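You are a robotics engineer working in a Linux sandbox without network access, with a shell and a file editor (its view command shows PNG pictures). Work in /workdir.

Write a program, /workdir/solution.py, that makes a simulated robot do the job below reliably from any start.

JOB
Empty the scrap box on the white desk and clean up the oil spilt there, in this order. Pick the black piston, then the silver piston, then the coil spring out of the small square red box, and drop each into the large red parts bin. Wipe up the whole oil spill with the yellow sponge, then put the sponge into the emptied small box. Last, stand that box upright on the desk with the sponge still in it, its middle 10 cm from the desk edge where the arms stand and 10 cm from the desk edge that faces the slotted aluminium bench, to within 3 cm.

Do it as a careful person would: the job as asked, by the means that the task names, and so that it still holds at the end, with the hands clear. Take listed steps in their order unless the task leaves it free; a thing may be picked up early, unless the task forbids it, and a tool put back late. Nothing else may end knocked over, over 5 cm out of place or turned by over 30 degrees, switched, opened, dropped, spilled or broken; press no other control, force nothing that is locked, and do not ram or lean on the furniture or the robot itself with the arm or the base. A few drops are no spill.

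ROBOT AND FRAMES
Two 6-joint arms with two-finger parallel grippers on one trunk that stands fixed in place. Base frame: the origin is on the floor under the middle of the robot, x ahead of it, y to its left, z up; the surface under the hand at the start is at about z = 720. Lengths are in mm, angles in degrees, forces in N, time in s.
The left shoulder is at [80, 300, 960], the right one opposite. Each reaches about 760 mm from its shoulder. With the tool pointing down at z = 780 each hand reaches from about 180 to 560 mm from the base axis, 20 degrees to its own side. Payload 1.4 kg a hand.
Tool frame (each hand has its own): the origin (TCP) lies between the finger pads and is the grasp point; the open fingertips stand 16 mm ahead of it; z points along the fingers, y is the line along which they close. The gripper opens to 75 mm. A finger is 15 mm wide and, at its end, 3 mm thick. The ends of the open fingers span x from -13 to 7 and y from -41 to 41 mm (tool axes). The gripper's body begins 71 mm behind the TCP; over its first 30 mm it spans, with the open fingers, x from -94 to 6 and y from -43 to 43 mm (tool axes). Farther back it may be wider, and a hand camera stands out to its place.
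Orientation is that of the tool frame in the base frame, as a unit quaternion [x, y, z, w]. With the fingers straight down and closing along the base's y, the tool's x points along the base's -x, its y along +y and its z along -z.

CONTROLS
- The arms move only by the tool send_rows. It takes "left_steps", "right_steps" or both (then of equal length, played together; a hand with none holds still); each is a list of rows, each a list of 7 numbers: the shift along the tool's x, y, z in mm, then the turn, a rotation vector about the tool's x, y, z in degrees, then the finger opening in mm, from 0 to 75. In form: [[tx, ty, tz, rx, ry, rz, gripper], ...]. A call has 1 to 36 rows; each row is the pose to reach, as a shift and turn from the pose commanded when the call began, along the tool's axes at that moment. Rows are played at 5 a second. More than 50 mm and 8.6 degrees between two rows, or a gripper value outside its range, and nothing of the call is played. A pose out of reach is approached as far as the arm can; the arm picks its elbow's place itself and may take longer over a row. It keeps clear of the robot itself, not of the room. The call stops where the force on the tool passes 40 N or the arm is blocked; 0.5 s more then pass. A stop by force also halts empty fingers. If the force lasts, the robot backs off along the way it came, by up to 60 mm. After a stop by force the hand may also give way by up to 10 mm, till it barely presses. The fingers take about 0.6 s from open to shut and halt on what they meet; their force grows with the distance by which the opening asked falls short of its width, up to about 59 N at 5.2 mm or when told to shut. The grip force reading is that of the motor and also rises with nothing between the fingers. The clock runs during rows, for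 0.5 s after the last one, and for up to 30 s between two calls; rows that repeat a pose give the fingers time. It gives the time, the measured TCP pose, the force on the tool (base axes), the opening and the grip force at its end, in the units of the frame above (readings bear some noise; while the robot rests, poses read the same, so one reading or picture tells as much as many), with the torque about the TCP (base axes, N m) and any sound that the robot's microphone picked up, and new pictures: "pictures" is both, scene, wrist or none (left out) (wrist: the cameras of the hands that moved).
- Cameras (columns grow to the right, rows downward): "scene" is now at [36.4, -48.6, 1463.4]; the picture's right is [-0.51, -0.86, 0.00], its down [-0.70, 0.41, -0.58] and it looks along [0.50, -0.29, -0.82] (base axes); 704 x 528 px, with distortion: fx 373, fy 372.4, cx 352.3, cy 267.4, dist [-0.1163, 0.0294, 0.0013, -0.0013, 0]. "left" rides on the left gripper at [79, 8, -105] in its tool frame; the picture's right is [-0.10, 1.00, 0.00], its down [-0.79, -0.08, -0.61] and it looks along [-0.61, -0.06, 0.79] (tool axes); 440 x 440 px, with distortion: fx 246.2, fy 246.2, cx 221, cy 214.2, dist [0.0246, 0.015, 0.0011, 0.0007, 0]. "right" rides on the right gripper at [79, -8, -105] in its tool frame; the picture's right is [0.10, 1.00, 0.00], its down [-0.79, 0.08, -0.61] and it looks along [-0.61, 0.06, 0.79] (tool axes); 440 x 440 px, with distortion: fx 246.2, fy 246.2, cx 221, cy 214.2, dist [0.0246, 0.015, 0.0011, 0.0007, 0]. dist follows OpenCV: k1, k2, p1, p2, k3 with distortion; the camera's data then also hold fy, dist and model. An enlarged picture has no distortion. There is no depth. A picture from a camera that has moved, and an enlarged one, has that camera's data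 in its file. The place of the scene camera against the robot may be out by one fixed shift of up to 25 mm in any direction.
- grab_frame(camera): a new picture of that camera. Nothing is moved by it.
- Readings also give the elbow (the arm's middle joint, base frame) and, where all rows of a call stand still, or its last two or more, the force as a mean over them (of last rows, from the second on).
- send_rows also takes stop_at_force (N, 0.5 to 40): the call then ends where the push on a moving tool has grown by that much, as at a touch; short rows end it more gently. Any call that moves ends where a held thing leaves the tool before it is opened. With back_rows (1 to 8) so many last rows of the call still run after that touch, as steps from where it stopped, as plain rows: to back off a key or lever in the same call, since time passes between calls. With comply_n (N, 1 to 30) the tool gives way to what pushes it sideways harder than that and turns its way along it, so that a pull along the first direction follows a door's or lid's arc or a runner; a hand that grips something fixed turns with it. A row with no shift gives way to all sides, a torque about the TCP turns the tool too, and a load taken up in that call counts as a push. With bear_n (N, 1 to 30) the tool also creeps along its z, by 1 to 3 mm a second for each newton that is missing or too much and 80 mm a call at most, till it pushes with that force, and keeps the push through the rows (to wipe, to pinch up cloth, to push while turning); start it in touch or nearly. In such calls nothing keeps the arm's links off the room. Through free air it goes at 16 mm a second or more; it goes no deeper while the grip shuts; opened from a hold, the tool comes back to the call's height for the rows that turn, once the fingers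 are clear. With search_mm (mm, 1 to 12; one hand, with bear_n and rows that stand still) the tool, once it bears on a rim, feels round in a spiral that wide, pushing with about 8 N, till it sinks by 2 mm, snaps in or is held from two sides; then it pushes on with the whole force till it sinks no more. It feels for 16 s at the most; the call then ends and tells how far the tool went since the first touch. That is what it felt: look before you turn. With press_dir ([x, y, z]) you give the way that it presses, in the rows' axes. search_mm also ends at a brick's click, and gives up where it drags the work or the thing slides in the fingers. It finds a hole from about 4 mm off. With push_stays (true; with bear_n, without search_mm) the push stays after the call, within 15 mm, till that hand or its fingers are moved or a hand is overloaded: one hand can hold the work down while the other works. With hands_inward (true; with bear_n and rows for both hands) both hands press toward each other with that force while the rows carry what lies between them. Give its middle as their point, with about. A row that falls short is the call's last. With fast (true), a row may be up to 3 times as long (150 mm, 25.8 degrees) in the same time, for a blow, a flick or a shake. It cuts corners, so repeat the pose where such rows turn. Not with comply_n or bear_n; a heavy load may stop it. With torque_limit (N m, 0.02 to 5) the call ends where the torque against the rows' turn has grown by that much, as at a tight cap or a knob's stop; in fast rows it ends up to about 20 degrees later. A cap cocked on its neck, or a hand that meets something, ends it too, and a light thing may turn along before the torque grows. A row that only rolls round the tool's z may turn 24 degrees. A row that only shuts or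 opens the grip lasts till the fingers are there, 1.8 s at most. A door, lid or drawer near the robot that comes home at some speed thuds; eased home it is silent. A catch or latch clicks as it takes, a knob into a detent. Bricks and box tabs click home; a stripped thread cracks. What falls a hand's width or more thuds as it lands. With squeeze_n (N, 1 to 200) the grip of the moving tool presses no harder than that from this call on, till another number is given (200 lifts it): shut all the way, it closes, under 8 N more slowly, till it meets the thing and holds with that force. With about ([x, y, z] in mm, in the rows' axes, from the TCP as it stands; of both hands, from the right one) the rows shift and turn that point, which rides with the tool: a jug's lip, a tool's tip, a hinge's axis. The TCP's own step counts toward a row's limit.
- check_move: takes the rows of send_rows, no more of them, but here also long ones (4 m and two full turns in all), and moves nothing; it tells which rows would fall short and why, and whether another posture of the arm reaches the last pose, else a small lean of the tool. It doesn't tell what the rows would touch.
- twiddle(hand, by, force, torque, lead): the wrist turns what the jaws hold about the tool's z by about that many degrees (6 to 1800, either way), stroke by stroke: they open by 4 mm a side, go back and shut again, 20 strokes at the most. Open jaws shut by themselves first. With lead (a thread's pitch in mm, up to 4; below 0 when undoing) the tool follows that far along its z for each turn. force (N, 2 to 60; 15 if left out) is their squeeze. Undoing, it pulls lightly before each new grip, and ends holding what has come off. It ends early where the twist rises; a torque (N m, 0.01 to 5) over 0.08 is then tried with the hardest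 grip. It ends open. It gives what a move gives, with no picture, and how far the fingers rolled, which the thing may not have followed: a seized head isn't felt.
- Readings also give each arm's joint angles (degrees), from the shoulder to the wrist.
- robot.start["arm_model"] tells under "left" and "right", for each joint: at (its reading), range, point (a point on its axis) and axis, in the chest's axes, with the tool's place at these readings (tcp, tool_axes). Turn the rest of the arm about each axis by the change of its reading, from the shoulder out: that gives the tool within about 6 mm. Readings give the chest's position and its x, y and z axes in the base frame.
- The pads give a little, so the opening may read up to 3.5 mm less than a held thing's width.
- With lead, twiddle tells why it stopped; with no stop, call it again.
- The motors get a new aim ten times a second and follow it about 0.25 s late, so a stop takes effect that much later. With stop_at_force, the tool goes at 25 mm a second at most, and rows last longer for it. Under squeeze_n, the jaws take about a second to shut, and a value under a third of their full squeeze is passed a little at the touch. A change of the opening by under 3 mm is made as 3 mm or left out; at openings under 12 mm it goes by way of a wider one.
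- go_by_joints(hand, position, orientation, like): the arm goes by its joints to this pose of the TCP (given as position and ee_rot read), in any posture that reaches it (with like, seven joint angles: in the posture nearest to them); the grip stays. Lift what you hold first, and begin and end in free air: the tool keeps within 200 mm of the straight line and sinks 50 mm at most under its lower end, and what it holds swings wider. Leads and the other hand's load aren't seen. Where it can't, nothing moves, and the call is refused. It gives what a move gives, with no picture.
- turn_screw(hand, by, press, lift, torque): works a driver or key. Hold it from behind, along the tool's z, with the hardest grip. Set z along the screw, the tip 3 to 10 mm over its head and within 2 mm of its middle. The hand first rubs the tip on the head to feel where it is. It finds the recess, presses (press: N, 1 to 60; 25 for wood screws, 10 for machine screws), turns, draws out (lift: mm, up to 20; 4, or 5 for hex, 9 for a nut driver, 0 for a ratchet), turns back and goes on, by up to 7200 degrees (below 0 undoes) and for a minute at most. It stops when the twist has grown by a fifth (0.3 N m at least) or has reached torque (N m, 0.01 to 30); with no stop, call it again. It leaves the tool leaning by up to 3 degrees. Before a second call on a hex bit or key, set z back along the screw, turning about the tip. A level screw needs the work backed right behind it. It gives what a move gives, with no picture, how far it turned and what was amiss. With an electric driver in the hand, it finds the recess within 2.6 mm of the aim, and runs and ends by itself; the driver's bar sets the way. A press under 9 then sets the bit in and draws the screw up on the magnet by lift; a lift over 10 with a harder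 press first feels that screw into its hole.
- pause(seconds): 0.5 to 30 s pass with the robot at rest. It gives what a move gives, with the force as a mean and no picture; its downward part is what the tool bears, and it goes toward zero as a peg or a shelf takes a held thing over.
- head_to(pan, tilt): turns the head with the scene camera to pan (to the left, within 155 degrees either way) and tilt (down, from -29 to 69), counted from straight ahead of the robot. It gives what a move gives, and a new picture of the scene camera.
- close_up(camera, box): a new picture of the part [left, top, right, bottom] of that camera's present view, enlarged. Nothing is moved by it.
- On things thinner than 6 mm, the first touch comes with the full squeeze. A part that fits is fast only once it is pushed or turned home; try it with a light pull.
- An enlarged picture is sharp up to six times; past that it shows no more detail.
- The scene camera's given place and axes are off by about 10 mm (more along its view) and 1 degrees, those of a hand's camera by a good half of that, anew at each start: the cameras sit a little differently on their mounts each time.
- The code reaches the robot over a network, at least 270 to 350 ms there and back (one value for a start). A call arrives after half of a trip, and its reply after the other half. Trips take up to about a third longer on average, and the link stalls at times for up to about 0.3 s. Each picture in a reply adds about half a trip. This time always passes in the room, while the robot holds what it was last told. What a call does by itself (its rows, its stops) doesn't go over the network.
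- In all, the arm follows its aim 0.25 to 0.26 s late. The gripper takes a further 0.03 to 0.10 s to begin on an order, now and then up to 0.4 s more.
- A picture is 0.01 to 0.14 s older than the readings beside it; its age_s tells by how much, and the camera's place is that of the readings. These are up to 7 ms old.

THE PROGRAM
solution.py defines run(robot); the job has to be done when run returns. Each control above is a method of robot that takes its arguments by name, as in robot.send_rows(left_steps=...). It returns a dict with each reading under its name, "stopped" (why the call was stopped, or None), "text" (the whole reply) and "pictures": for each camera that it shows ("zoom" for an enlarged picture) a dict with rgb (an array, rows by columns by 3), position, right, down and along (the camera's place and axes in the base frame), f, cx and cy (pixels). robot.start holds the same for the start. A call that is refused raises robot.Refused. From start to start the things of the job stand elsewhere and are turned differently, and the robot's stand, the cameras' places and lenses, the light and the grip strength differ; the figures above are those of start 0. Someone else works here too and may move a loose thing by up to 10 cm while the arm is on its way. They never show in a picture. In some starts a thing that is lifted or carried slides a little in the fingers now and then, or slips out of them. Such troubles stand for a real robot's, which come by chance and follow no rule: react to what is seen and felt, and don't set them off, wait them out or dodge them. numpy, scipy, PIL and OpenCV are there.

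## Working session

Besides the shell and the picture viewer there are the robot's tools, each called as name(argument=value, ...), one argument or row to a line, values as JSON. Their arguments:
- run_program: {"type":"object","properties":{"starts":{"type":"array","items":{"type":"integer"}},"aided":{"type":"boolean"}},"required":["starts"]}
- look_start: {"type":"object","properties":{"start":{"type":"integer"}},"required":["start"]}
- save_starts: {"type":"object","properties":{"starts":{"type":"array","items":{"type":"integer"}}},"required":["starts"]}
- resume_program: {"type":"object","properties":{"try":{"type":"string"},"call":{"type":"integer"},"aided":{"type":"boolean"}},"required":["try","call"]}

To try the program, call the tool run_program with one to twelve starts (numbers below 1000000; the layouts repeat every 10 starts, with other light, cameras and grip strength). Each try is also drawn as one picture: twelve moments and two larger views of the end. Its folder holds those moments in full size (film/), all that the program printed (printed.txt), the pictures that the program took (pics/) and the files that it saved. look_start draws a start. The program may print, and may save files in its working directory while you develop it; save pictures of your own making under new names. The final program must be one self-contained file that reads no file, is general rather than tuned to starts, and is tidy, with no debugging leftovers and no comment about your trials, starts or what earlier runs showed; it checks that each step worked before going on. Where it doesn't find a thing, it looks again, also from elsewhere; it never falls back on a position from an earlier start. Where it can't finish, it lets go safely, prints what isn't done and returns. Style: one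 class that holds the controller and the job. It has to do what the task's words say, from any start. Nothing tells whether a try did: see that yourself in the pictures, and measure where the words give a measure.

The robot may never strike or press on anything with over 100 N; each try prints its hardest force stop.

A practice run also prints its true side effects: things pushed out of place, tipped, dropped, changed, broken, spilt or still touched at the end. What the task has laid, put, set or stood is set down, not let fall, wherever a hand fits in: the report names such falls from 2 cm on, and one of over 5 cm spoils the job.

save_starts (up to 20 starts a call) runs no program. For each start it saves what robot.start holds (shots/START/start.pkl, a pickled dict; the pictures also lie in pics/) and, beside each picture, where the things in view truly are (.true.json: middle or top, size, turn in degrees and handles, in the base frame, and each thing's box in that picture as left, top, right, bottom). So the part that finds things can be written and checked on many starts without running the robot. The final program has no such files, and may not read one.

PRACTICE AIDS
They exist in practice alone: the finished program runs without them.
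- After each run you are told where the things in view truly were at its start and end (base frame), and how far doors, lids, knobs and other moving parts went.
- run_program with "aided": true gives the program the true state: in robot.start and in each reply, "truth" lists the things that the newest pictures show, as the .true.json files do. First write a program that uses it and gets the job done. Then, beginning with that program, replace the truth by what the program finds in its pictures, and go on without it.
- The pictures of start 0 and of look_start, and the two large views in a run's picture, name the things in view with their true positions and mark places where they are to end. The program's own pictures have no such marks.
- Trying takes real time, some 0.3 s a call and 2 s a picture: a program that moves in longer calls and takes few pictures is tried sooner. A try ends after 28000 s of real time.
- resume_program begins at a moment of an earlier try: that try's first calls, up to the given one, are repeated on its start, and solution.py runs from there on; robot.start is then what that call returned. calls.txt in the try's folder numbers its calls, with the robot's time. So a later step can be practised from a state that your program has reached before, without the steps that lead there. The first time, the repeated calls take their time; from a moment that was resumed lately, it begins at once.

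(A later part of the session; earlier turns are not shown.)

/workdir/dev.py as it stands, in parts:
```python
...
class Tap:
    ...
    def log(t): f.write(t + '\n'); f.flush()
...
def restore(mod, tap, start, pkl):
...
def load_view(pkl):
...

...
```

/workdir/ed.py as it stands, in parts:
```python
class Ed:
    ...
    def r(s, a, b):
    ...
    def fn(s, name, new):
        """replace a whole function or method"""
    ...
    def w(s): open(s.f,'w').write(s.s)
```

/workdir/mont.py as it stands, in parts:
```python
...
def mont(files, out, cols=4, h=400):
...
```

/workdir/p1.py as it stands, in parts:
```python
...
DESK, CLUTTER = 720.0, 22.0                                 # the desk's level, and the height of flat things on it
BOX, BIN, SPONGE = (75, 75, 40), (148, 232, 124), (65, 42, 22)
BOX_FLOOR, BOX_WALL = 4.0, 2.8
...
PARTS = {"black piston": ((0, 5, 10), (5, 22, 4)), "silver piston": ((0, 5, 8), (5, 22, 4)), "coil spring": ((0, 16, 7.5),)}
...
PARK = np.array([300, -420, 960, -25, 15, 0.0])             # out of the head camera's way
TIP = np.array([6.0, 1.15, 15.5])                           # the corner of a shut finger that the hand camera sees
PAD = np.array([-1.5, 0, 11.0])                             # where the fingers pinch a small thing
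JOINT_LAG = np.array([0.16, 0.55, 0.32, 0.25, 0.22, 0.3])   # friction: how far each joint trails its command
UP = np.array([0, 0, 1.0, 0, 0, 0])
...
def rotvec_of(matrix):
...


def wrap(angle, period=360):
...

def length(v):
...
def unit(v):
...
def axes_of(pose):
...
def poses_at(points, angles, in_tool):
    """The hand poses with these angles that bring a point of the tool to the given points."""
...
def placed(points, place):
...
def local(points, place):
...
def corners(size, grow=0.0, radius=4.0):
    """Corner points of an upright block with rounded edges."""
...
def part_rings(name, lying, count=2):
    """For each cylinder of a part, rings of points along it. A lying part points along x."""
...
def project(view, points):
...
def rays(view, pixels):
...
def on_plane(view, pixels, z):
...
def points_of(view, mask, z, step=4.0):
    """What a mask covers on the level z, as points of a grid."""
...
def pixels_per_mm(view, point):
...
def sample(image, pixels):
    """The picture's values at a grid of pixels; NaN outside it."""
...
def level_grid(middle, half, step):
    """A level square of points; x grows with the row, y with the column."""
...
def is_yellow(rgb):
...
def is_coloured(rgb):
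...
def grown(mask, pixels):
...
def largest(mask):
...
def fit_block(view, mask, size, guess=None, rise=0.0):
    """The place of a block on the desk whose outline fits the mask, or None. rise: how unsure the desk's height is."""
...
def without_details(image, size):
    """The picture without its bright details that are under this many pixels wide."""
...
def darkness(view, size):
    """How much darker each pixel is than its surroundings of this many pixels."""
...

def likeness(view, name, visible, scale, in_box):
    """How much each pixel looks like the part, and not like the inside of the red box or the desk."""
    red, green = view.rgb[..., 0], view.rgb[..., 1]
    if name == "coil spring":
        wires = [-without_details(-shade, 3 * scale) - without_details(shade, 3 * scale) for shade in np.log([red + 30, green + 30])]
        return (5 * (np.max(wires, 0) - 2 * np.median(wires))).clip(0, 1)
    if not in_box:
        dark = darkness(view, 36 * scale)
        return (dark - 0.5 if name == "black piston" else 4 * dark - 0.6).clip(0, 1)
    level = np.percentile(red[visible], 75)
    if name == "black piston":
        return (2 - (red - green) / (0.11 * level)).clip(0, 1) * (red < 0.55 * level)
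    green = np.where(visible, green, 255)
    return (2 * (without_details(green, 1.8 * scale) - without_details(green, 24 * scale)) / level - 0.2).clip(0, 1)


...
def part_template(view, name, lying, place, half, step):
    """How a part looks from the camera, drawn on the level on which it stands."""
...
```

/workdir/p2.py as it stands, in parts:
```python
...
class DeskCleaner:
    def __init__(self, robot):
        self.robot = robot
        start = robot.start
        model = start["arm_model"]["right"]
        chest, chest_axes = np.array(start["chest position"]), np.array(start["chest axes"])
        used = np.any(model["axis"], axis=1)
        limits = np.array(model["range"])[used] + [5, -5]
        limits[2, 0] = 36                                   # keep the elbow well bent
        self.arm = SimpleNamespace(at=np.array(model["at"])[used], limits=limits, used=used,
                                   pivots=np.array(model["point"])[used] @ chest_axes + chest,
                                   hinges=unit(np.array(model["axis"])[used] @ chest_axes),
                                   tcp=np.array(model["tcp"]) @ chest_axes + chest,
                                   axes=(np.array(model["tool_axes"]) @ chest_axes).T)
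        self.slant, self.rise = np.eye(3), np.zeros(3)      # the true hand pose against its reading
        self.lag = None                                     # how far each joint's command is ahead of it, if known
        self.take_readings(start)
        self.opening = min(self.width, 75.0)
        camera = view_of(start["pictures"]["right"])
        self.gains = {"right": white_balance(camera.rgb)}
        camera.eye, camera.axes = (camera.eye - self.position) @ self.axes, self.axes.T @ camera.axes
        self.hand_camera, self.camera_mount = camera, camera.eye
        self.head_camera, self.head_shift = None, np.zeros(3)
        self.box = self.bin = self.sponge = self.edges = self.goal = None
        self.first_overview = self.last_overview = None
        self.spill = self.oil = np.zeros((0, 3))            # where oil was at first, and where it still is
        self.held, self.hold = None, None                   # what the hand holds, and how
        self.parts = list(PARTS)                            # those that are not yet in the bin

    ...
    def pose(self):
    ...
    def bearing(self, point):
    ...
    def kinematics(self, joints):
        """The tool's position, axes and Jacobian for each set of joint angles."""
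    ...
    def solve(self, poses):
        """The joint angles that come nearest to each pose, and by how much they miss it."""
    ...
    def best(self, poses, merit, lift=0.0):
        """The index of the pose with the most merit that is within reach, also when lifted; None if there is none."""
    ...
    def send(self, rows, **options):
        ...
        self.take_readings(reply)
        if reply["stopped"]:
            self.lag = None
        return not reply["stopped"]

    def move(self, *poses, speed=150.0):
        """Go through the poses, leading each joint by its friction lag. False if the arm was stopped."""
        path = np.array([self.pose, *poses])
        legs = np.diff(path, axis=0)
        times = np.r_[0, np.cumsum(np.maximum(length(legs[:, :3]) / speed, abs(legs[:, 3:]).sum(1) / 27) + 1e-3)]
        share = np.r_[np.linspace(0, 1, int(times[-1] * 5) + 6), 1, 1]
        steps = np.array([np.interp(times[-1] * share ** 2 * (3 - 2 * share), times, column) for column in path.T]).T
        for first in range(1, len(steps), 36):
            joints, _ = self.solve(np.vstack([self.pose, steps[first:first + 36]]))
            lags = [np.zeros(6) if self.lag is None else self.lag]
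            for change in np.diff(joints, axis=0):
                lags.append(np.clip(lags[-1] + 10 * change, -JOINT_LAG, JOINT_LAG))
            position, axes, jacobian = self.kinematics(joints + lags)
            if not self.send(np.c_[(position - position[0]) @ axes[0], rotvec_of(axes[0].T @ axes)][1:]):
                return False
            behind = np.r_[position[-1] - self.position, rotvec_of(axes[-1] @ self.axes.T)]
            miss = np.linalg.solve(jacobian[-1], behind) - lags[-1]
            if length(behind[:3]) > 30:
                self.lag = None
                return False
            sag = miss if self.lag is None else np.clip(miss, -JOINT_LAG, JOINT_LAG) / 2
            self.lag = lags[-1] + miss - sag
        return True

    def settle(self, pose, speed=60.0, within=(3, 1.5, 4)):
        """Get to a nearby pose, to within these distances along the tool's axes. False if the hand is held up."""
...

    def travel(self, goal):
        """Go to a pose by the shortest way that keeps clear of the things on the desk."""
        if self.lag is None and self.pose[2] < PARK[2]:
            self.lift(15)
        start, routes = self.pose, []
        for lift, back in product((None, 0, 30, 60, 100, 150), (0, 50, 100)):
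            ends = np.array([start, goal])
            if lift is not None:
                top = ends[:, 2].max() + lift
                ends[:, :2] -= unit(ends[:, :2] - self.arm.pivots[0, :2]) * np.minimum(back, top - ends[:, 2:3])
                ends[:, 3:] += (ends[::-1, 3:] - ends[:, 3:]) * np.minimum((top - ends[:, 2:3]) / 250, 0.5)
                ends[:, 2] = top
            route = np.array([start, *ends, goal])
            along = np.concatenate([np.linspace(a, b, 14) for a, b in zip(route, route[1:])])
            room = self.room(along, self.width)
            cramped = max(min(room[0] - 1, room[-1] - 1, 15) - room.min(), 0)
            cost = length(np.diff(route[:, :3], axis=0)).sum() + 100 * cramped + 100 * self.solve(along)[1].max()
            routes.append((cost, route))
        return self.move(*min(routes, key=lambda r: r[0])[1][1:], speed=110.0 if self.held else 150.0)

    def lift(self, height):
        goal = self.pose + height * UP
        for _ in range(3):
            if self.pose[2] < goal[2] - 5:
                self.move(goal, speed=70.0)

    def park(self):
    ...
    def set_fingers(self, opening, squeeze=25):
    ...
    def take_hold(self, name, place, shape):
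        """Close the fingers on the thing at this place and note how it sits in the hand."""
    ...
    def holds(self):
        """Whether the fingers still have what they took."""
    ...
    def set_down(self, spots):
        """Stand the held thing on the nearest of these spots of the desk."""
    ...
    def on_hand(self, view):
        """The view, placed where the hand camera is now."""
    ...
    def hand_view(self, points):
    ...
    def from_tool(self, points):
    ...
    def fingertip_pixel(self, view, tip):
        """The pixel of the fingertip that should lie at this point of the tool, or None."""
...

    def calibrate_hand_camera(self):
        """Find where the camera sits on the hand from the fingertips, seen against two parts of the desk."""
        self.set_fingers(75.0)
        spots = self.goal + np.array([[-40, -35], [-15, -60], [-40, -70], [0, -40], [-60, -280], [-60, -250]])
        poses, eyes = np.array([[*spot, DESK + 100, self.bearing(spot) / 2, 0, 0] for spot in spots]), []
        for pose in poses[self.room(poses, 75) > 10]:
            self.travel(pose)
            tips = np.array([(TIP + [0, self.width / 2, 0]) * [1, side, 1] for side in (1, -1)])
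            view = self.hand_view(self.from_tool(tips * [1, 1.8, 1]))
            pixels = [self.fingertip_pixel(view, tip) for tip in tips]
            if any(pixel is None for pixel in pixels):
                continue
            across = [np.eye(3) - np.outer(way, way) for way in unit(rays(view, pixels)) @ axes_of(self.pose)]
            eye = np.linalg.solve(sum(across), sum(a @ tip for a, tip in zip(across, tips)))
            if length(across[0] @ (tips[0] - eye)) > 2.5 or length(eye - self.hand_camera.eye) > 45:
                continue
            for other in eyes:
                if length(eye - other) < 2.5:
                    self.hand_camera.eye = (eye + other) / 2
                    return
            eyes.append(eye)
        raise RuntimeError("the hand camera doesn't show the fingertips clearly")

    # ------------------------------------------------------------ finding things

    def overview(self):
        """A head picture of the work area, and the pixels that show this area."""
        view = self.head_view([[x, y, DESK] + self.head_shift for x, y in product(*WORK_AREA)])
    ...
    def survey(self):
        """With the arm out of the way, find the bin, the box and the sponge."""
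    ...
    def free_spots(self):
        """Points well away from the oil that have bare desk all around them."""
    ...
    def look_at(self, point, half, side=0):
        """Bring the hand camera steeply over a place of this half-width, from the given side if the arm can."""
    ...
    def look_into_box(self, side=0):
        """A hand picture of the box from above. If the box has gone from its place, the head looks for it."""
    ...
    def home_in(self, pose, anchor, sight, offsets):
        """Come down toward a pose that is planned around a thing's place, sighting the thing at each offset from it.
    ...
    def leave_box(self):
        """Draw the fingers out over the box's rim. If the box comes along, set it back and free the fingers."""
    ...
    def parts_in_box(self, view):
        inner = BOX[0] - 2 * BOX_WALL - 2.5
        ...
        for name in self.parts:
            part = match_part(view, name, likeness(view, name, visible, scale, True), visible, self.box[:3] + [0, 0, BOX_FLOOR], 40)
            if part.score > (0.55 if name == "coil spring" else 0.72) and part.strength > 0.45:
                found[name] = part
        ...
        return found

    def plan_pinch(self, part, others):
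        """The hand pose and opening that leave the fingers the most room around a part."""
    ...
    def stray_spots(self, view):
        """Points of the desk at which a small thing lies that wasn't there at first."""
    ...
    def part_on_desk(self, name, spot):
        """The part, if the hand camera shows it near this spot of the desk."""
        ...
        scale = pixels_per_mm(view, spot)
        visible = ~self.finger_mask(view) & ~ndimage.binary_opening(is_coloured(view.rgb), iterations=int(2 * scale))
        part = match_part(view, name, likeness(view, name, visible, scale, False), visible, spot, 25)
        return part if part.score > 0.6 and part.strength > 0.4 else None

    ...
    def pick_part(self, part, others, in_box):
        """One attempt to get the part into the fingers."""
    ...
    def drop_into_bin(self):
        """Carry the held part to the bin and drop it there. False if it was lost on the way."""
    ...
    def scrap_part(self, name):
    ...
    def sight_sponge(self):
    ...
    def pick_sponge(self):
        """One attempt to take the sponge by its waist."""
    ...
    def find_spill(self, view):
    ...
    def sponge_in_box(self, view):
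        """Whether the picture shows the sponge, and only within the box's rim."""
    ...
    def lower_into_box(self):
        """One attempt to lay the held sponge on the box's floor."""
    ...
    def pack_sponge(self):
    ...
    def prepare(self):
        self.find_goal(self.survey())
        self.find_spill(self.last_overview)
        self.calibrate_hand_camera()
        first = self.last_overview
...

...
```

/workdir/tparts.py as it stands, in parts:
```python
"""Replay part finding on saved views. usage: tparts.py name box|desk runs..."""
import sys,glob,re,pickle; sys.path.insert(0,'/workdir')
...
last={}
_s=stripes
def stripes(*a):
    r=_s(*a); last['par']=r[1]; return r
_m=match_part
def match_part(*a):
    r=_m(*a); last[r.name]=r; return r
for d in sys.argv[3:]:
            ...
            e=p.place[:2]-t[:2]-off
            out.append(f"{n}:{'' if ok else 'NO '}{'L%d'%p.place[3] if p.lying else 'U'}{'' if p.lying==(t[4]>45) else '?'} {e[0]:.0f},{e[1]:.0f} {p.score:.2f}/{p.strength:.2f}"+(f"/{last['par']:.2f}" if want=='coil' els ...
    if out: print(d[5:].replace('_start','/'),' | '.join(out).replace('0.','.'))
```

View /workdir/tmp/m.png

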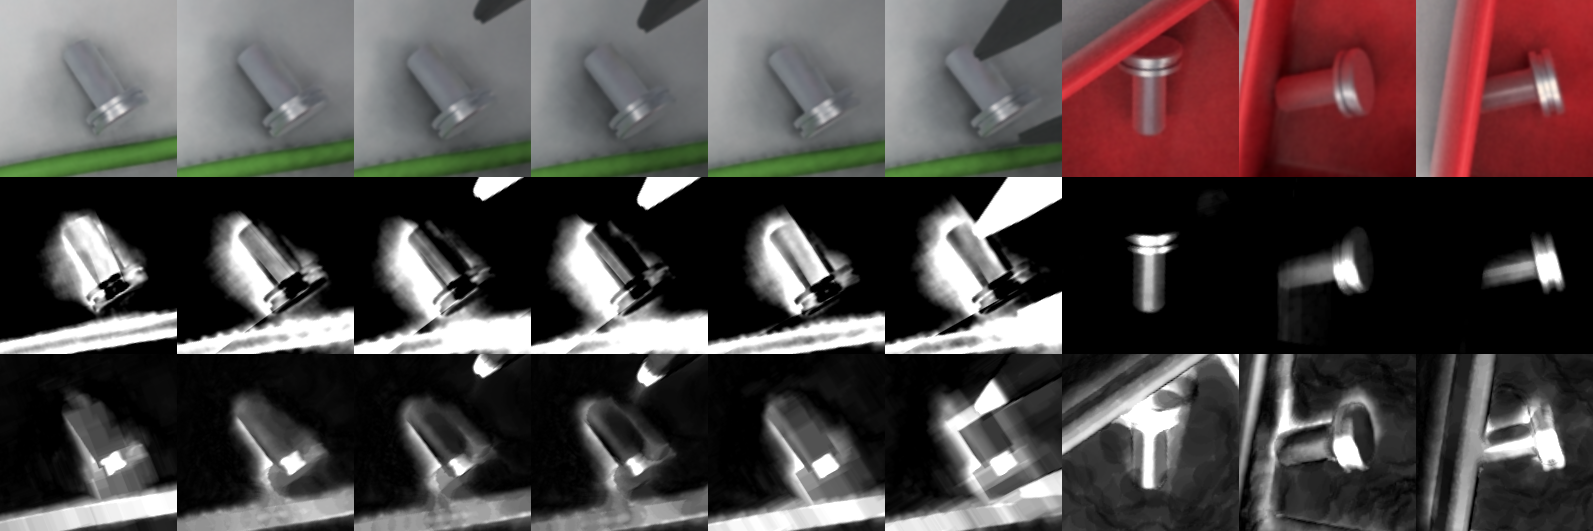

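```bash
cd /workdir && python3 - <<'EOF'
from ed import Ed
e=Ed('p1.py')
e.fn('likeness','''def likeness(view, name, visible, scale, in_box):
    """How much each pixel looks like the part, and not like the inside of the red box or the desk."""
    red, green = view.rgb[..., 0], view.rgb[..., 1]
    if name == "coil spring":
        wires = [-without_details(-shade, 3 * scale) - without_details(shade, 3 * scale) for shade in np.log([red + 30, green + 30])]
        return (5 * (np.max(wires, 0) - 2 * np.median(wires))).clip(0, 1)
    if not in_box:
        return (darkness(view, 36 * scale) - 0.5).clip(0, 1)
    level = np.percentile(red[visible], 75)
    if name == "black piston":
        return (2 - (red - green) / (0.11 * level)).clip(0, 1) * (red < 0.55 * level)
    green = np.where(visible, green, 255)
    return (2 * (without_details(green, 1.8 * scale) - without_details(green, 24 * scale)) / level - 0.2).clip(0, 1)
''')
e.fn('stripes','''def edge_field(image, faint):
    """At each pixel a vector at twice the angle of the edge there; it is short where the edge is faint."""
    dx, dy = np.nan_to_num(np.gradient(np.atleast_3d(image), axis=(0, 1)))
    doubled = ((dx + 1j * dy) ** 2).mean(-1)
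    return (np.dstack([doubled.real, doubled.imag]) / (abs(doubled) + faint ** 2)[..., None]).astype(np.float32)
''')
e.fn('match_part','''def match_part(view, name, visible, middle, reach, in_box):
    """The part's best match within reach of the middle. Bare metal on the desk is matched by its edges."""
    step, half, by_edges = 0.5, 36, name == "silver piston" and not in_box
    grid = level_grid(middle, reach + half, step)
    at = project(view, grid)
    seen = (sample(visible, at) > 0.99).astype(np.float32)
    shades = np.where(visible[..., None], np.log(view.rgb + 30), np.nan)
    if by_edges:
        image = edge_field(sample(shades, at), 0.02)
    else:
        image = np.nan_to_num(sample(likeness(view, name, visible, pixels_per_mm(view, middle), in_box), at)) * seen
    image = np.atleast_3d(cv2.GaussianBlur(image, (0, 0), 0.8))
    margin = round(half / step)
    grid = grid[margin:-margin, margin:-margin]

    def match(lying, place):
        template = part_template(view, name, lying, place, half, step)
        window = ndimage.binary_fill_holes(ndimage.binary_dilation(template > 0.1, iterations=6)).astype(np.float32)
        template = edge_field(template, 0.2) if by_edges else template[..., None]
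        weight = length(template) ** 2
        both, own, power = (cv2.matchTemplate(a, b, cv2.TM_CCORR)
                            for a, b in ((image, template), (seen, weight), (length(image) ** 2, window)))
        own = np.maximum(own, 0.6 * weight.sum())
        score = both / np.sqrt(own * (power + 0.05 * weight.sum()))
        i, j = np.unravel_index(score.argmax(), score.shape)
        return SimpleNamespace(name=name, lying=lying, place=np.r_[grid[i, j], place[3]], score=score[i, j], strength=(both / own)[i, j])

    upright = match(False, match(False, np.r_[middle[:3], 0]).place)
    if name == "coil spring":                               # lying, its coils show as parallel lines
        lines = edge_field(sample(shades, project(view, level_grid(upright.place + [0, 0, 8, 0], 10, 0.25))), 1.0)
        x, y = lines.sum((0, 1)) / (length(lines).sum() + 1e-9)
        return match(True, np.r_[upright.place[:3], np.degrees(np.arctan2(y, x)) / 2]) if np.hypot(x, y) > 0.43 else upright
    lying = max((match(True, np.r_[middle[:3], yaw]) for yaw in range(0, 360, 20)), key=lambda part: part.score)
    lying = max((match(True, lying.place + [0, 0, 0, d]) for d in (-10, -5, 0, 5, 10)), key=lambda part: part.score)
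    return lying if lying.score > upright.score + 0.03 else upright
''')
e.w()
e=Ed('p2.py')
e.r("match_part(view, name, likeness(view, name, visible, scale, True), visible, self.box[:3] + [0, 0, BOX_FLOOR], 40)","match_part(view, name, visible, self.box[:3] + [0, 0, BOX_FLOOR], 36, in_box=True)")
e.r("match_part(view, name, likeness(view, name, visible, scale, False), visible, spot, 25)","match_part(view, name, visible, spot, 25, in_box=False)")
e.r("~ndimage.binary_opening(is_coloured(view.rgb), iterations=int(2 * scale))","~grown(without_details(is_coloured(view.rgb), 3.5 * scale) > 0, 1.5 * scale)")
e.r('''part.score > (0.55 if name == "coil spring" else 0.72) and part.strength > 0.45''','''part.score > 0.7 and part.strength > 0.35''')
e.w()
e=Ed('tparts.py')
e.r('''_s=stripes
def stripes(*a):
    r=_s(*a); last['par']=r[1]; return r
''','')
e.r('''+(f"/{last['par']:.2f}" if want=='coil' else '')''','')
e.r("def match_part(*a):\n    r=_m(*a)","def match_part(*a,**k):\n    r=_m(*a,**k)")
e.w()
EOF
python3 tparts.py silver desk runs/012*; python3 tparts.py coil desk runs/012_start2[23] | cut -c1-400; python3 tparts.py coil box runs/012_start2[12] | cut -c140-; python3 tparts.py silver box runs/012_start2[123]; python3 tparts.py black box runs/012_start29
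```

```text
012/21 75:NO L210 0,-0 .46/.71 | 80:NO L210 1,-0 .44/.72 | 82:NO L210 1,-2 .35/.58 | 86:NO L210 1,-1 .40/.63 | 93:NO L210 -0,1 .46/.69 | 96:NO L210 1,0 .41/.66 | 101:NO L210 1,1 .40/.65 | 103:NO L210 1,1 .41/.70 | 105:NO L210 0,1 .43/.73
012/22 120:L-25 -1,12 .80/.48 | 123:L-26 -0,13 .88/.73 | 125:L-25 -1,11 .88/.73 | 132:L-26 -5,14 .83/.62 | 135:L-27 -2,9 .87/.66 | 137:L-26 -1,9 .89/.72 | 139:L-26 -1,9 .85/.65 | 146:L-26 2,5 .79/.47 | 149:L-24 -0,12 .85/.68 | 151:L-26 -1,12 .88/.72 | 153:L-26 -1,10 .88/.73 | 160:L-25 -0,13 .81/.49 | 163:L-27 -0,13 .89/.74 | 170:L-27 -5,15 .84/.62 | 173:L-26 -1,10 .89/.75 | 175:L-26 -1,10 .87/.68 
012/23 152:U 16,8 .95/.93
92/.82 | 152:L-9 0,-0 .83/.53 | 159:L-6 -0,0 .88/.68 | 182:L-8 -0,0 .89/.70 | 188:L-8 0,0 .84/.56 | 195:L-7 -0,0 .88/.67 | 209:L-9 -0,0 .80/.46
O L34 64,-100 .51/.17 | 142:NO U? 34,-131 .61/.22 | 156:NO L37 59,-78 .63/.22 | 166:NO U? 48,-64 .51/.16 | 180:NO U? 37,-130 .61/.22 | 196:NO U? 64,-110 .61/.25
012/21 16:U -0,-0 .93/.85 | 32:U -0,0 .92/.81 | 55:U -0,-0 .91/.80 | 71:NO U? -178,-71 .58/.28 | 89:NO U? -182,-68 .58/.24
012/22 18:U 0,0 .94/.87 | 37:U -0,0 .93/.85 | 61:U -0,0 .94/.86 | 77:L5 -1,-0 .77/.53
012/23 15:U 1,0 .95/.93 | 33:U 1,0 .94/.87 | 46:U 1,0 .93/.83 | 79:U 0,0 .95/.91 | 98:L285 2,0 .71/.37 | 102:L285 2,0 .74/.46
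012/29 16:U 0,-0 .90/.79 | 33:NO L125? -28,-140 .51/.18 | 37:NO L275? -38,-152 .15/.04 | 41:NO U -27,-148 .00/.00 | 45:NO L125? -28,-140 .59/.24 | 49:NO L190? -46,-145 .14/.04 | 53:NO U -26,-148 .00/.00 | 57:NO L125? -29,-139 .54/.20
```

```bash
cd /workdir && python3 - <<'EOF'
from ed import Ed
e=Ed('p1.py')
e.r("score = both / np.sqrt(own * (power + 0.05 * weight.sum()))","score = both / np.sqrt(own * (power + 0.05 * weight.sum())) * (2 if by_edges else 1)")
e.w()
e=Ed('p2.py')
e.r('''part.score > 0.7 and part.strength > 0.35''','''part.score > 0.68 and part.strength > 0.35''')
e.r('''part.score > 0.6 and part.strength > 0.4''','''part.score > 0.65 and part.strength > 0.38''')
e.r("""        self.lag = None                                     # how far each joint's command is ahead of it, if known
""","""        self.command = None                                 # the joint angles that the motors aim at, if known
""")
e.r("""        if reply["stopped"]:
            self.lag = None""","""        if reply["stopped"]:
            self.command = None""")
e.fn('move','''    def move(self, *poses, speed=150.0):
        """Go through the poses, leading each joint by its friction lag. False if the arm was stopped."""
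        path = np.array([self.pose, *poses])
        legs = np.diff(path, axis=0)
        times = np.r_[0, np.cumsum(np.maximum(length(legs[:, :3]) / speed, abs(legs[:, 3:]).sum(1) / 27) + 1e-3)]
        share = np.r_[np.linspace(0, 1, int(times[-1] * 5) + 6), 1, 1]
        steps = np.array([np.interp(times[-1] * share ** 2 * (3 - 2 * share), times, column) for column in path.T]).T
        for first in range(1, len(steps), 36):
            joints, _ = self.solve(np.vstack([self.pose, steps[first:first + 36]]))
            lags = [np.zeros(6) if self.command is None else self.command - joints[0]]
            for change in np.diff(joints, axis=0):
                lags.append(np.clip(lags[-1] + 10 * change, -JOINT_LAG, JOINT_LAG))
            position, axes, jacobian = self.kinematics(joints + lags)
            moved = self.send(np.c_[(position - position[0]) @ axes[0], rotvec_of(axes[0].T @ axes)][1:])
            behind = np.r_[position[-1] - self.position, rotvec_of(axes[-1] @ self.axes.T)]
            if not moved or length(behind[:3]) > 30:
                self.command = None
                return False
            sag = np.linalg.solve(jacobian[-1], behind) - lags[-1]
            self.command = joints[-1] + lags[-1] - (sag if self.command is None else sag.clip(-JOINT_LAG, JOINT_LAG) / 2)
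        return True
''')
e.fn('travel','''    def travel(self, goal):
        """Go to a pose by the shortest way that keeps clear of the things on the desk."""
        def span(route):
            return length(np.diff(route[:, :3], axis=0)).sum()

        if self.command is None and self.pose[2] < PARK[2]:
            self.lift(15)
        start, routes = self.pose, []
        for lift, early, late in product((0, 25, 55, 100, 150), (0, 0.2, 0.4, 0.6, 1), (0, 0.4, 0.6, 0.8, 1)):
            if early <= late:
                routes.append(start + np.outer([0, early, late, 1], goal - start))
                routes[-1][1:3, 2] = max(start[2], goal[2]) + lift
        least, chosen = np.inf, None
        for route in sorted(routes, key=span):
            if span(route) >= least:
                break
            along = np.concatenate([np.linspace(a, b, 14) for a, b in zip(route, route[1:])])
            room = self.room(along, self.width)
            wanted = np.min([room[end] - 1 + 0.3 * (length((along - along[end])[:, :3]) - 30).clip(0) for end in (0, -1)], 0)
            cost = span(route) + 100 * (wanted.clip(max=15) - room).clip(0).max()
            if cost < least:
                cost += 100 * max(self.solve(along)[1].max() - 1, 0)
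            if cost < least:
                least, chosen = cost, route
        return self.move(*chosen[1:], speed=110.0 if self.held else 150.0)
''')
e.fn('calibrate_hand_camera','''    def calibrate_hand_camera(self):
        """Find where the camera sits on the hand from the fingertips, seen twice against the bare desk."""
        self.set_fingers(75.0)
        spots, eyes = self.free_spots(), []
        for yaw in (-10, 10, -45, 45, 0, -75, 75):
            angles = [[self.bearing(spot) + yaw, 0, 0] for spot in spots]
            poses = poses_at(np.c_[spots, np.full(len(spots), DESK)], angles, [-33, 4, 80])
            choice = self.best(poses, np.where(self.room(poses, 75) > 15, -length(spots - self.goal), -np.inf))
            if choice is None:
                continue
            self.travel(poses[choice])
            tips = np.array([(TIP + [0, self.width / 2, 0]) * [1, side, 1] for side in (1, -1)])
            view = self.hand_view(self.from_tool(tips * [1, 1.8, 1]))
            pixels = [self.fingertip_pixel(view, tip) for tip in tips]
            if any(pixel is None for pixel in pixels):
                continue
            across = [np.eye(3) - np.outer(way, way) for way in unit(rays(view, pixels)) @ axes_of(self.pose)]
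            eye = np.linalg.solve(sum(across), sum(a @ tip for a, tip in zip(across, tips)))
            if length(across[0] @ (tips[0] - eye)) > 2 or length(eye - self.hand_camera.eye) > 45:
                continue
            for other in eyes:
                if length(eye - other) < 2:
                    self.hand_camera.eye = (eye + other) / 2
                    return
            eyes.append(eye)
        raise RuntimeError("the hand camera doesn't show the fingertips clearly")
''')
e.r("""        self.find_spill(self.last_overview)
        self.calibrate_hand_camera()""","""        self.calibrate_hand_camera()""")
e.w()
EOF
cat > tmp/t7.py <<'EOF'
import sys,glob,re,pickle,time; sys.path.insert(0,'/workdir')
import dev
from mont import mont
exec(open('p1.py').read()+open('p2.py').read())
_m=match_part
def match_part(*a,**k):
    r=_m(*a,**k); print(f'{r.score:.2f}/{r.strength:.2f}',end=' '); return r
for f,p in [(f'012_start21/v{n}',[383,-116,720]) for n in (156,163,167,175)]+[(f'012_start22/v{n}',[405,-132,720]) for n in (120,123)]:
    job=dev.restore(globals(),None,0,f'runs/{f}.pkl'); v=dev.load_view(f'runs/{f}.pkl'); job.hand_view=lambda p:v
    job.part_on_desk('silver piston',np.array(p,float))
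ims=[]
for d in ['010_start10','010_start1','010_start12','010_start13','010_start14','009_start5','010_start6','010_start17','010_start8','010_start9']:
    fs=sorted(glob.glob(f'runs/{d}/v*.pkl')); job=dev.restore(globals(),None,0,fs[1]); job.spill=np.zeros((0,3)); v=job.last_overview
    spots=job.free_spots(); im=v.rgb.clip(0,255).astype('u1').copy()
    for q in project(v,np.c_[spots,np.full(len(spots),DESK)]): cv2.circle(im,tuple(map(int,q)),2,(0,0,255),-1)
    def tr(p):
        job.position=p[:3]; job.axes=axes_of(p); hv=job.on_hand(job.hand_camera)
        for q in project(v,on_plane(hv,project(hv,job.from_tool([[6,38,15],[6,-38,15]])),DESK)): cv2.circle(im,tuple(map(int,q)),4,(0,255,0),-1)
        raise KeyError
    job.travel=tr; job.set_fingers=lambda *a:0
    try: job.calibrate_hand_camera()
    except KeyError: pass
    ims.append(im[40:400,150:650])
mont(ims,'tmp/m.png',5,220)
EOF
python3 tmp/t7.py
```

```text
0.68/0.29 0.62/0.20 0.68/0.32 0.66/0.38 0.69/0.36 0.69/0.29 
```

View /workdir/tmp/m.png

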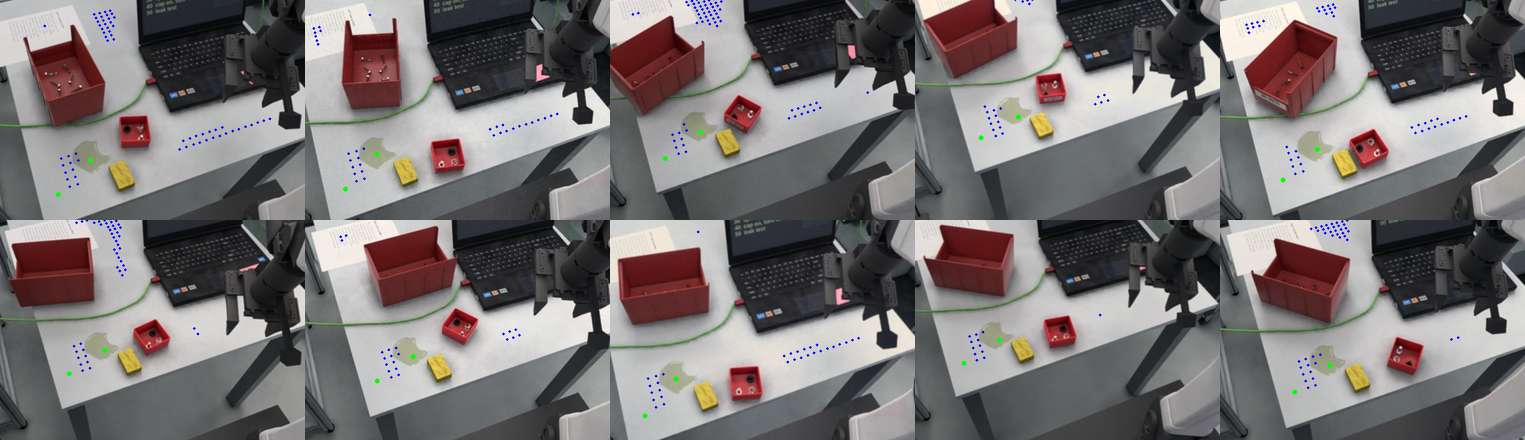

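```bash
cd /workdir && python3 - <<'EOF'
import re
from mont import mont
fs=[]
for d in ('010_start1','010_start8','010_start13'):
    t=open(f'runs/{d}/log.txt').read(); i=t.find('lower_into_box'); j=t.rfind('wipe_up',0,i)
    n=re.findall(r'#(\d+) close_up right',t[j:i]); m=re.findall(r'#(\d+) close_up right',t[i:])
    fs+=[f'runs/{d}/v{int(k):03d}.jpg' for k in (n[0],n[-2],n[-1],m[0],m[-1])]
mont(fs,'tmp/m.png',5,290)
EOF
```

```text
(no output)
```

View /workdir/tmp/m.png

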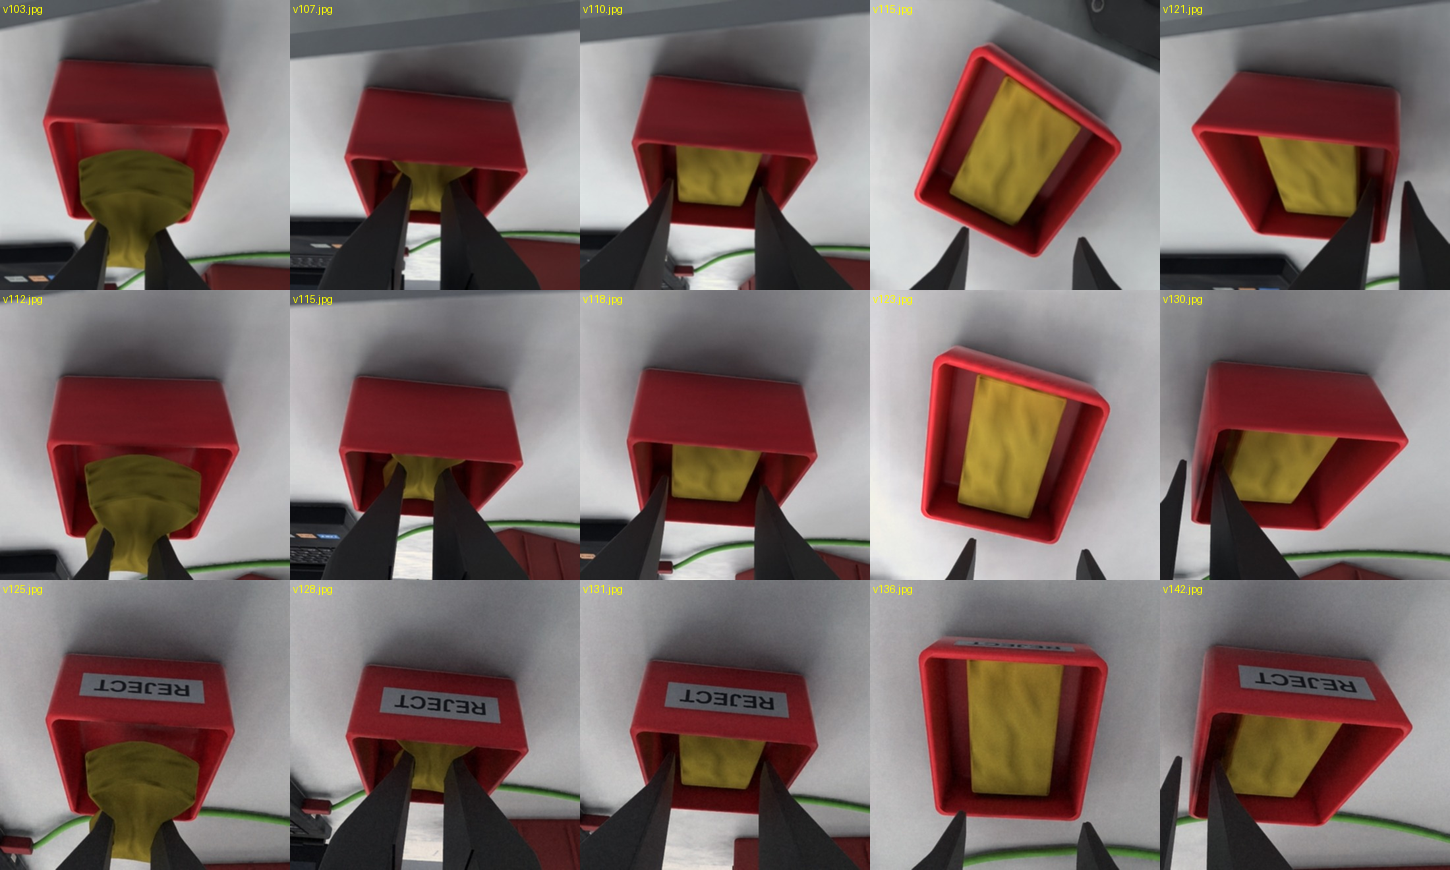

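```bash
cd /workdir && python3 - <<'EOF'
from ed import Ed
e=Ed('p2.py')
e.r('''part.score > 0.65 and part.strength > 0.38''','''part.score > 0.65 and part.strength > 0.42''')
e.r('''        return spots[room >= min(room.max() - 10, 80)]''','''        room[length(spots - self.arm.pivots[0, :2]) > 500] = 0
        return spots[room >= min(room.max() - 12, 75)]''')
e.r('''"""Points well away from the oil that have bare desk all around them."""''','''"""Points within reach and well away from the oil that have bare desk all around them."""''')
e.r('''            self.sponge = fit_block(view, largest(is_yellow(view.rgb) & area), SPONGE) if loose else None''','''            self.sponge = self.locate_sponge(view, largest(is_yellow(view.rgb) & area)) if loose else None''')
e.r('''    def see_box(self):''','''    def locate_sponge(self, view, yellow):
        """The sponge's place, or None. It is only a rough one if the sponge doesn't lie flat on the desk."""
        if len(points_of(view, yellow, DESK)) < 30:
            return None
        on_box = abs(local(points_of(view, yellow, DESK + BOX[2]).mean(0), self.box)[:2]).max() < BOX[0] / 2 - 5
        place = None if on_box else fit_block(view, yellow, SPONGE, rise=2.0 if view.eye[2] < DESK + 400 else 0.0)
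        if place is None:
            foot = DESK + (25 if on_box else 0)
            points = points_of(view, yellow, foot + 16, 2.0)[:, :2]
            x, y = np.linalg.eigh(np.cov(points.T))[1][:, 1]
            place = np.r_[points.mean(0), foot, np.degrees(np.arctan2(y, x))]
        return place

    def see_box(self):''')
e.r('''    def plan_pinch(self, part, others):
        """The hand pose and opening that leave the fingers the most room around a part."""''','''    def plan_pinch(self, part, others, tried):
        """The hand pose and opening that leave the fingers the most room around a part, unlike the poses tried."""''')
e.r("(0, 8, 16, 24, 32), (-21, -14","(0, 8, 16, 24, 32, 40), (-21, -14")
e.r('''        good = np.argsort(-merit)[:1500]
        poses, openings = poses[good], openings[good]
        choice = self.best(poses, merit[good] + np.minimum(self.room(poses, openings, touching="box"), 8), lift=55)
        if choice is None:
            raise RuntimeError(f"the {part.name} lies out of reach")
        return poses[choice], openings[choice]
''','''        for pose in tried:
            merit -= 2 * ((length((poses - pose)[:, :2]) < 15) & (abs(poses - pose)[:, 3] < 25))
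        for good in np.array_split(np.argsort(-merit), 5):
            room = self.room(poses[good], openings[good], touching="box")
            choice = self.best(poses[good], np.where(room > -15, merit[good] + np.minimum(room, 8), -np.inf), lift=55)
            if choice is not None:
                return poses[good[choice]], openings[good[choice]]
        raise RuntimeError(f"the {part.name} lies out of reach")
''')
e.r("- 0.03 * poses[:, 4] - 0.7 * raised","- 0.05 * poses[:, 4] - 0.7 * raised")
e.r('''        jaws = ((6, 0, 0), (8, 0, 0), (10, 0, 0), (13, 0, 0), (8, 0, 1.5), (8, 0, -1.5), (10, 4, 0), (10, -3, 0))''',
'''        # How much wider than the part the fingers open, and how far off their middle it sits in x and y.
        jaws = ((6, 0, 0), (8, 0, 0), (10, 0, 0), (13, 0, 0), (8, 0, 1.5), (8, 0, -1.5), (10, 4, 0), (10, -3, 0))''')
e.fn('find_part','''    def search_desk(self, name, side, thorough):
        """Look for the part where the head sees something new and, if thorough, where things block its view."""
        view = self.survey()
        spots = self.stray_spots(view)
        for place, distance in ((self.box, 62), (self.sponge, 42)):
            if thorough and place is not None:
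                spots.append(np.r_[place[:2] + distance * unit(place[:2] - view.eye[:2]), DESK])
        for spot in spots:
            part = self.look_at(spot, 35, side) and self.part_on_desk(name, spot)
            if part:
                return part
        return None
''')
e.r('''        if choice is None:
            raise RuntimeError("a thing of the job lies out of reach")
        self.travel(poses[choice])
''','''        return choice is not None and self.travel(poses[choice])
''')
e.fn('pick_part','''    def pick_part(self, part, others, tried):
        """One attempt to get the part into the fingers."""
        def sight_in_box():
            view = self.see_box()
            again = view and self.parts_in_box(view).get(part.name)
            moved = again and again.score > 0.85 and length(local(again.place[:3], self.box) - inside) > 8
            return None if view is None or moved else self.box

        def sight_on_desk():
            again = self.part_on_desk(part.name, part.place)
            return again and np.r_[again.place[:3], part.place[3]]

        in_box, inside = part.place[2] > DESK, local(part.place[:3], self.box)
        pose, opening = self.plan_pinch(part, others, tried)
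        tried.append(pose)
        self.set_fingers(opening)
        back = np.r_[-17 * axes_of(pose)[:, 2], 0, 0, 0]
        offsets = [back + (DESK + BOX[2] + 32 - pose[2] - back[2]) * UP, back]
        pose = self.home_in(pose, *((self.box, sight_in_box) if in_box else (part.place, sight_on_desk)), offsets)
        if pose is not None and self.settle(pose, speed=30.0, within=(2.5, 2.5, 2.5)):
            self.take_hold(part.name, part.place, part_rings(part.name, part.lying).reshape(-1, 3))
        if in_box:
            self.leave_box()
        else:
            self.lift(40)
        return self.holds()
''')
e.fn('scrap_part','''    def scrap_part(self, name):
        """Bring a part into the bin, from the box or from wherever it has fallen."""
        tried, carried, unseen = [], False, 0
        for side in (0, 0, 70, -70) * 3:
            others = self.parts_in_box(self.look_into_box(side))
            part = others.pop(name, None) or self.search_desk(name, side, thorough=unseen > 0)
            unseen = 0 if part else unseen + 1
            if unseen == 3 and carried:
                self.lost.append(name)
                break
            if part and self.pick_part(part, list(others.values()), tried):
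                tried, carried = [], True
                if self.drop_into_bin() and not self.search_desk(name, side, thorough=False):
                    break
        else:
            raise RuntimeError(f"the {name} is not to be found or doesn't stay in the fingers")
        self.parts.remove(name)
''')
e.r('''        self.parts = list(PARTS)                            # those that are not yet in the bin
''','''        self.parts = list(PARTS)                            # those that are not yet in the bin
        self.lost = []                                      # those that slipped and are neither in the box nor on the desk
''')
e.r('''        print("The job is done.")''','''        for name in self.lost:
            print(f"Perhaps not done: the {name} slipped on its way and was not seen again; it may not be in the parts bin.")
        print("The rest of the job is done." if self.lost else "The job is done.")''')
e.fn('sight_sponge','''    def sight_sponge(self):
        view = self.hand_view(placed(corners(SPONGE, 30), self.sponge))
        place = self.locate_sponge(view, is_yellow(view.rgb))
        if place is None:
            return None
        self.sponge = np.r_[place[:3], self.sponge[3] + wrap(place[3] - self.sponge[3], 180)]
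        return self.sponge

    def sponge_in_hand(self):
        """The pixels that the held sponge covers in the hand camera's picture of the fingers."""
        return is_yellow(self.hand_view(self.from_tool(list(product((-40, 50), (-35, 35), (-10, 40))))).rgb)
''')
e.r("poses = poses_at(np.r_[self.sponge[:2], DESK + 14], angles, PAD)","poses = poses_at(self.sponge[:3] + [0, 0, 14], angles, PAD)")
e.r('''        self.lift(18 if self.held else 50)
        return self.holds()

    def find_spill''','''        self.lift(18 if self.held else 50)
        if self.holds():
            self.hold.looks = self.sponge_in_hand() & (self.sponge[2] < DESK + 15)
        return self.holds()

    def sponge_sits_well(self):
        """Whether the sponge was taken flat from the desk and hasn't slid in the fingers since."""
        now = self.sponge_in_hand()
        return (now & self.hold.looks).sum() > 0.75 * (now | self.hold.looks).sum()

    def find_spill''')
e.fn('pack_sponge','''    def pack_sponge(self):
        for _ in range(8):
            if self.holds() or self.pick_sponge():
                if self.sponge_sits_well():
                    self.lower_into_box()
                else:
                    self.set_down(self.free_spots())
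            if self.sponge_in_box(self.survey()):
                return
        raise RuntimeError("the sponge doesn't go into the small box")
''')
e.w()
e=Ed('summ.py')
e.r("stray_spots|find_part|nudge","search_desk|sponge_sits_well")
e.r("""            if m[1]=='find_part':
                if m[2]=='None': out.append(f'NOTFOUND#{n}')
                continue
""","""            if m[1]=='search_desk':
                out.append('-' if m[2]=='None' else f'found#{n}'); continue
""")
e.r("'stray_spots':'stray','nudge':'nudge'","'sponge_sits_well':'sits'")
e.r("if nm!=held and","if nm!=held and 'piston' not in nm*(np.hypot(*dp[:2])<15) and 'spring' not in nm*(np.hypot(*dp[:2])<15) and")
e.w()
e=Ed('tparts.py')
e.r("if (mode=='box' and l.startswith('look_into_box')","if (mode=='sight' and l.startswith('see_box True')) or (mode=='box' and l.startswith('look_into_box')")
e.r("            if mode=='box':\n","            if mode=='sight' and (job.held or job.parts[0]!=name): continue\n            if mode!='desk':\n")
e.r("            out.append(","            if mode=='sight' and np.hypot(*e)<4: out.append(f'{p.score:.2f}'); continue\n            out.append(")
e.w()
EOF
for p in coil silver black; do python3 tparts.py $p sight runs/010_start{1,10,12,13,14,6,9} runs/012_start2[0123] | sed 's/ | / /g' | cut -c1-200 & done; wait
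```

```text
010/1 .89 .95 .92
010/10 .94 .94 .95 .89
010/12 .90 .89 .87 65:NO U -3,8 .65/.43
010/13 .93 .94 .95 .94
010/14 .93 .96 .85
010/6 .89 .94 .89
010/9 .92 .85 59:NO U 9,-4 .60/.35
012/21 .86 .92 123:NO U 32,-26 .39/.10 130:L-18? -10,2 .75/.55 .92 .96 .95 .96 .83 .88 .89 .84 .88 .80
012/22 .93 .91 103:U -4,5 .75/.56 116:NO U? 64,-92 .60/.23 128:NO L34 64,-100 .51/.17 142:NO U? 34,-131 .61/.22 156:NO L37 59,-78 .63/.22 166:NO U? 48,-64 .51/.16 180:NO U? 37,-130 .61/.22 196:NO U? 6
012/23 .92 .93 .95 .94 148:NO U -150,-18 .64/.25
010/1 .92 .90 .86
010/10 .93 .89 .74
010/12 .95 .85 44:NO U 28,18 .58/.29
010/13 .94 .94 .88
010/14 .94 .88 .72
010/6 .93 .84 .85 41:NO L110? 36,17 .62/.22
010/9 .86 .90 41:L170? 12,-4 .73/.41
012/21 .91 .89 .83 71:NO U? -178,-71 .58/.28 89:NO U? -182,-68 .58/.24
012/22 .94 .84 .67 .77 .60 .20
012/23 .95 .88 .88 .71 .74 .79 .74
010/1 .90 .90 .90 .95 .88
010/10 .91 .91 .91 .93 20:U 6,12 .72/.54
010/12 .90 .90 .89 19:NO L200? -0,-6 .64/.44 22:L200? -1,-4 .75/.59 24:NO L205? 2,-8 .56/.35
010/13 .90 .90 .90 .94 .89
010/14 .91 .91 .91 18:L170? -4,-4 .75/.60 20:NO L30? 8,-5 .53/.33
010/6 .92 .91 .92 20:U 7,2 .75/.59
010/9 .92 .92 .92 .90 .86
012/20 .91 .90 .89 19:U -2,-5 .91/.83 .89 .72 31:U 2,6 .70/.52 .90 .90 38:U -4,-14 .79/.70 40:L150? -4,2 .87/.81 47:L20? 4,0 .89/.83 .89 .88 56:U -14,-27 .73/.62 58:L150? -4,1 .88/.84 .91 66:L140? -4,
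012/21 .90 .90 .90 .95 21:L195? -4,-1 .88/.85 32:NO U -128,-25 .02/.01
012/22 .89 .89 .89 21:L80? 2,4 .89/.88 .90 .86 37:NO U -64,-26 .01/.00
012/23 .93 .92 .89 .94 21:L120? -3,4 .87/.81 33:NO U? -72,-46 .04/.01 46:NO U? -80,-46 .01/.00
```

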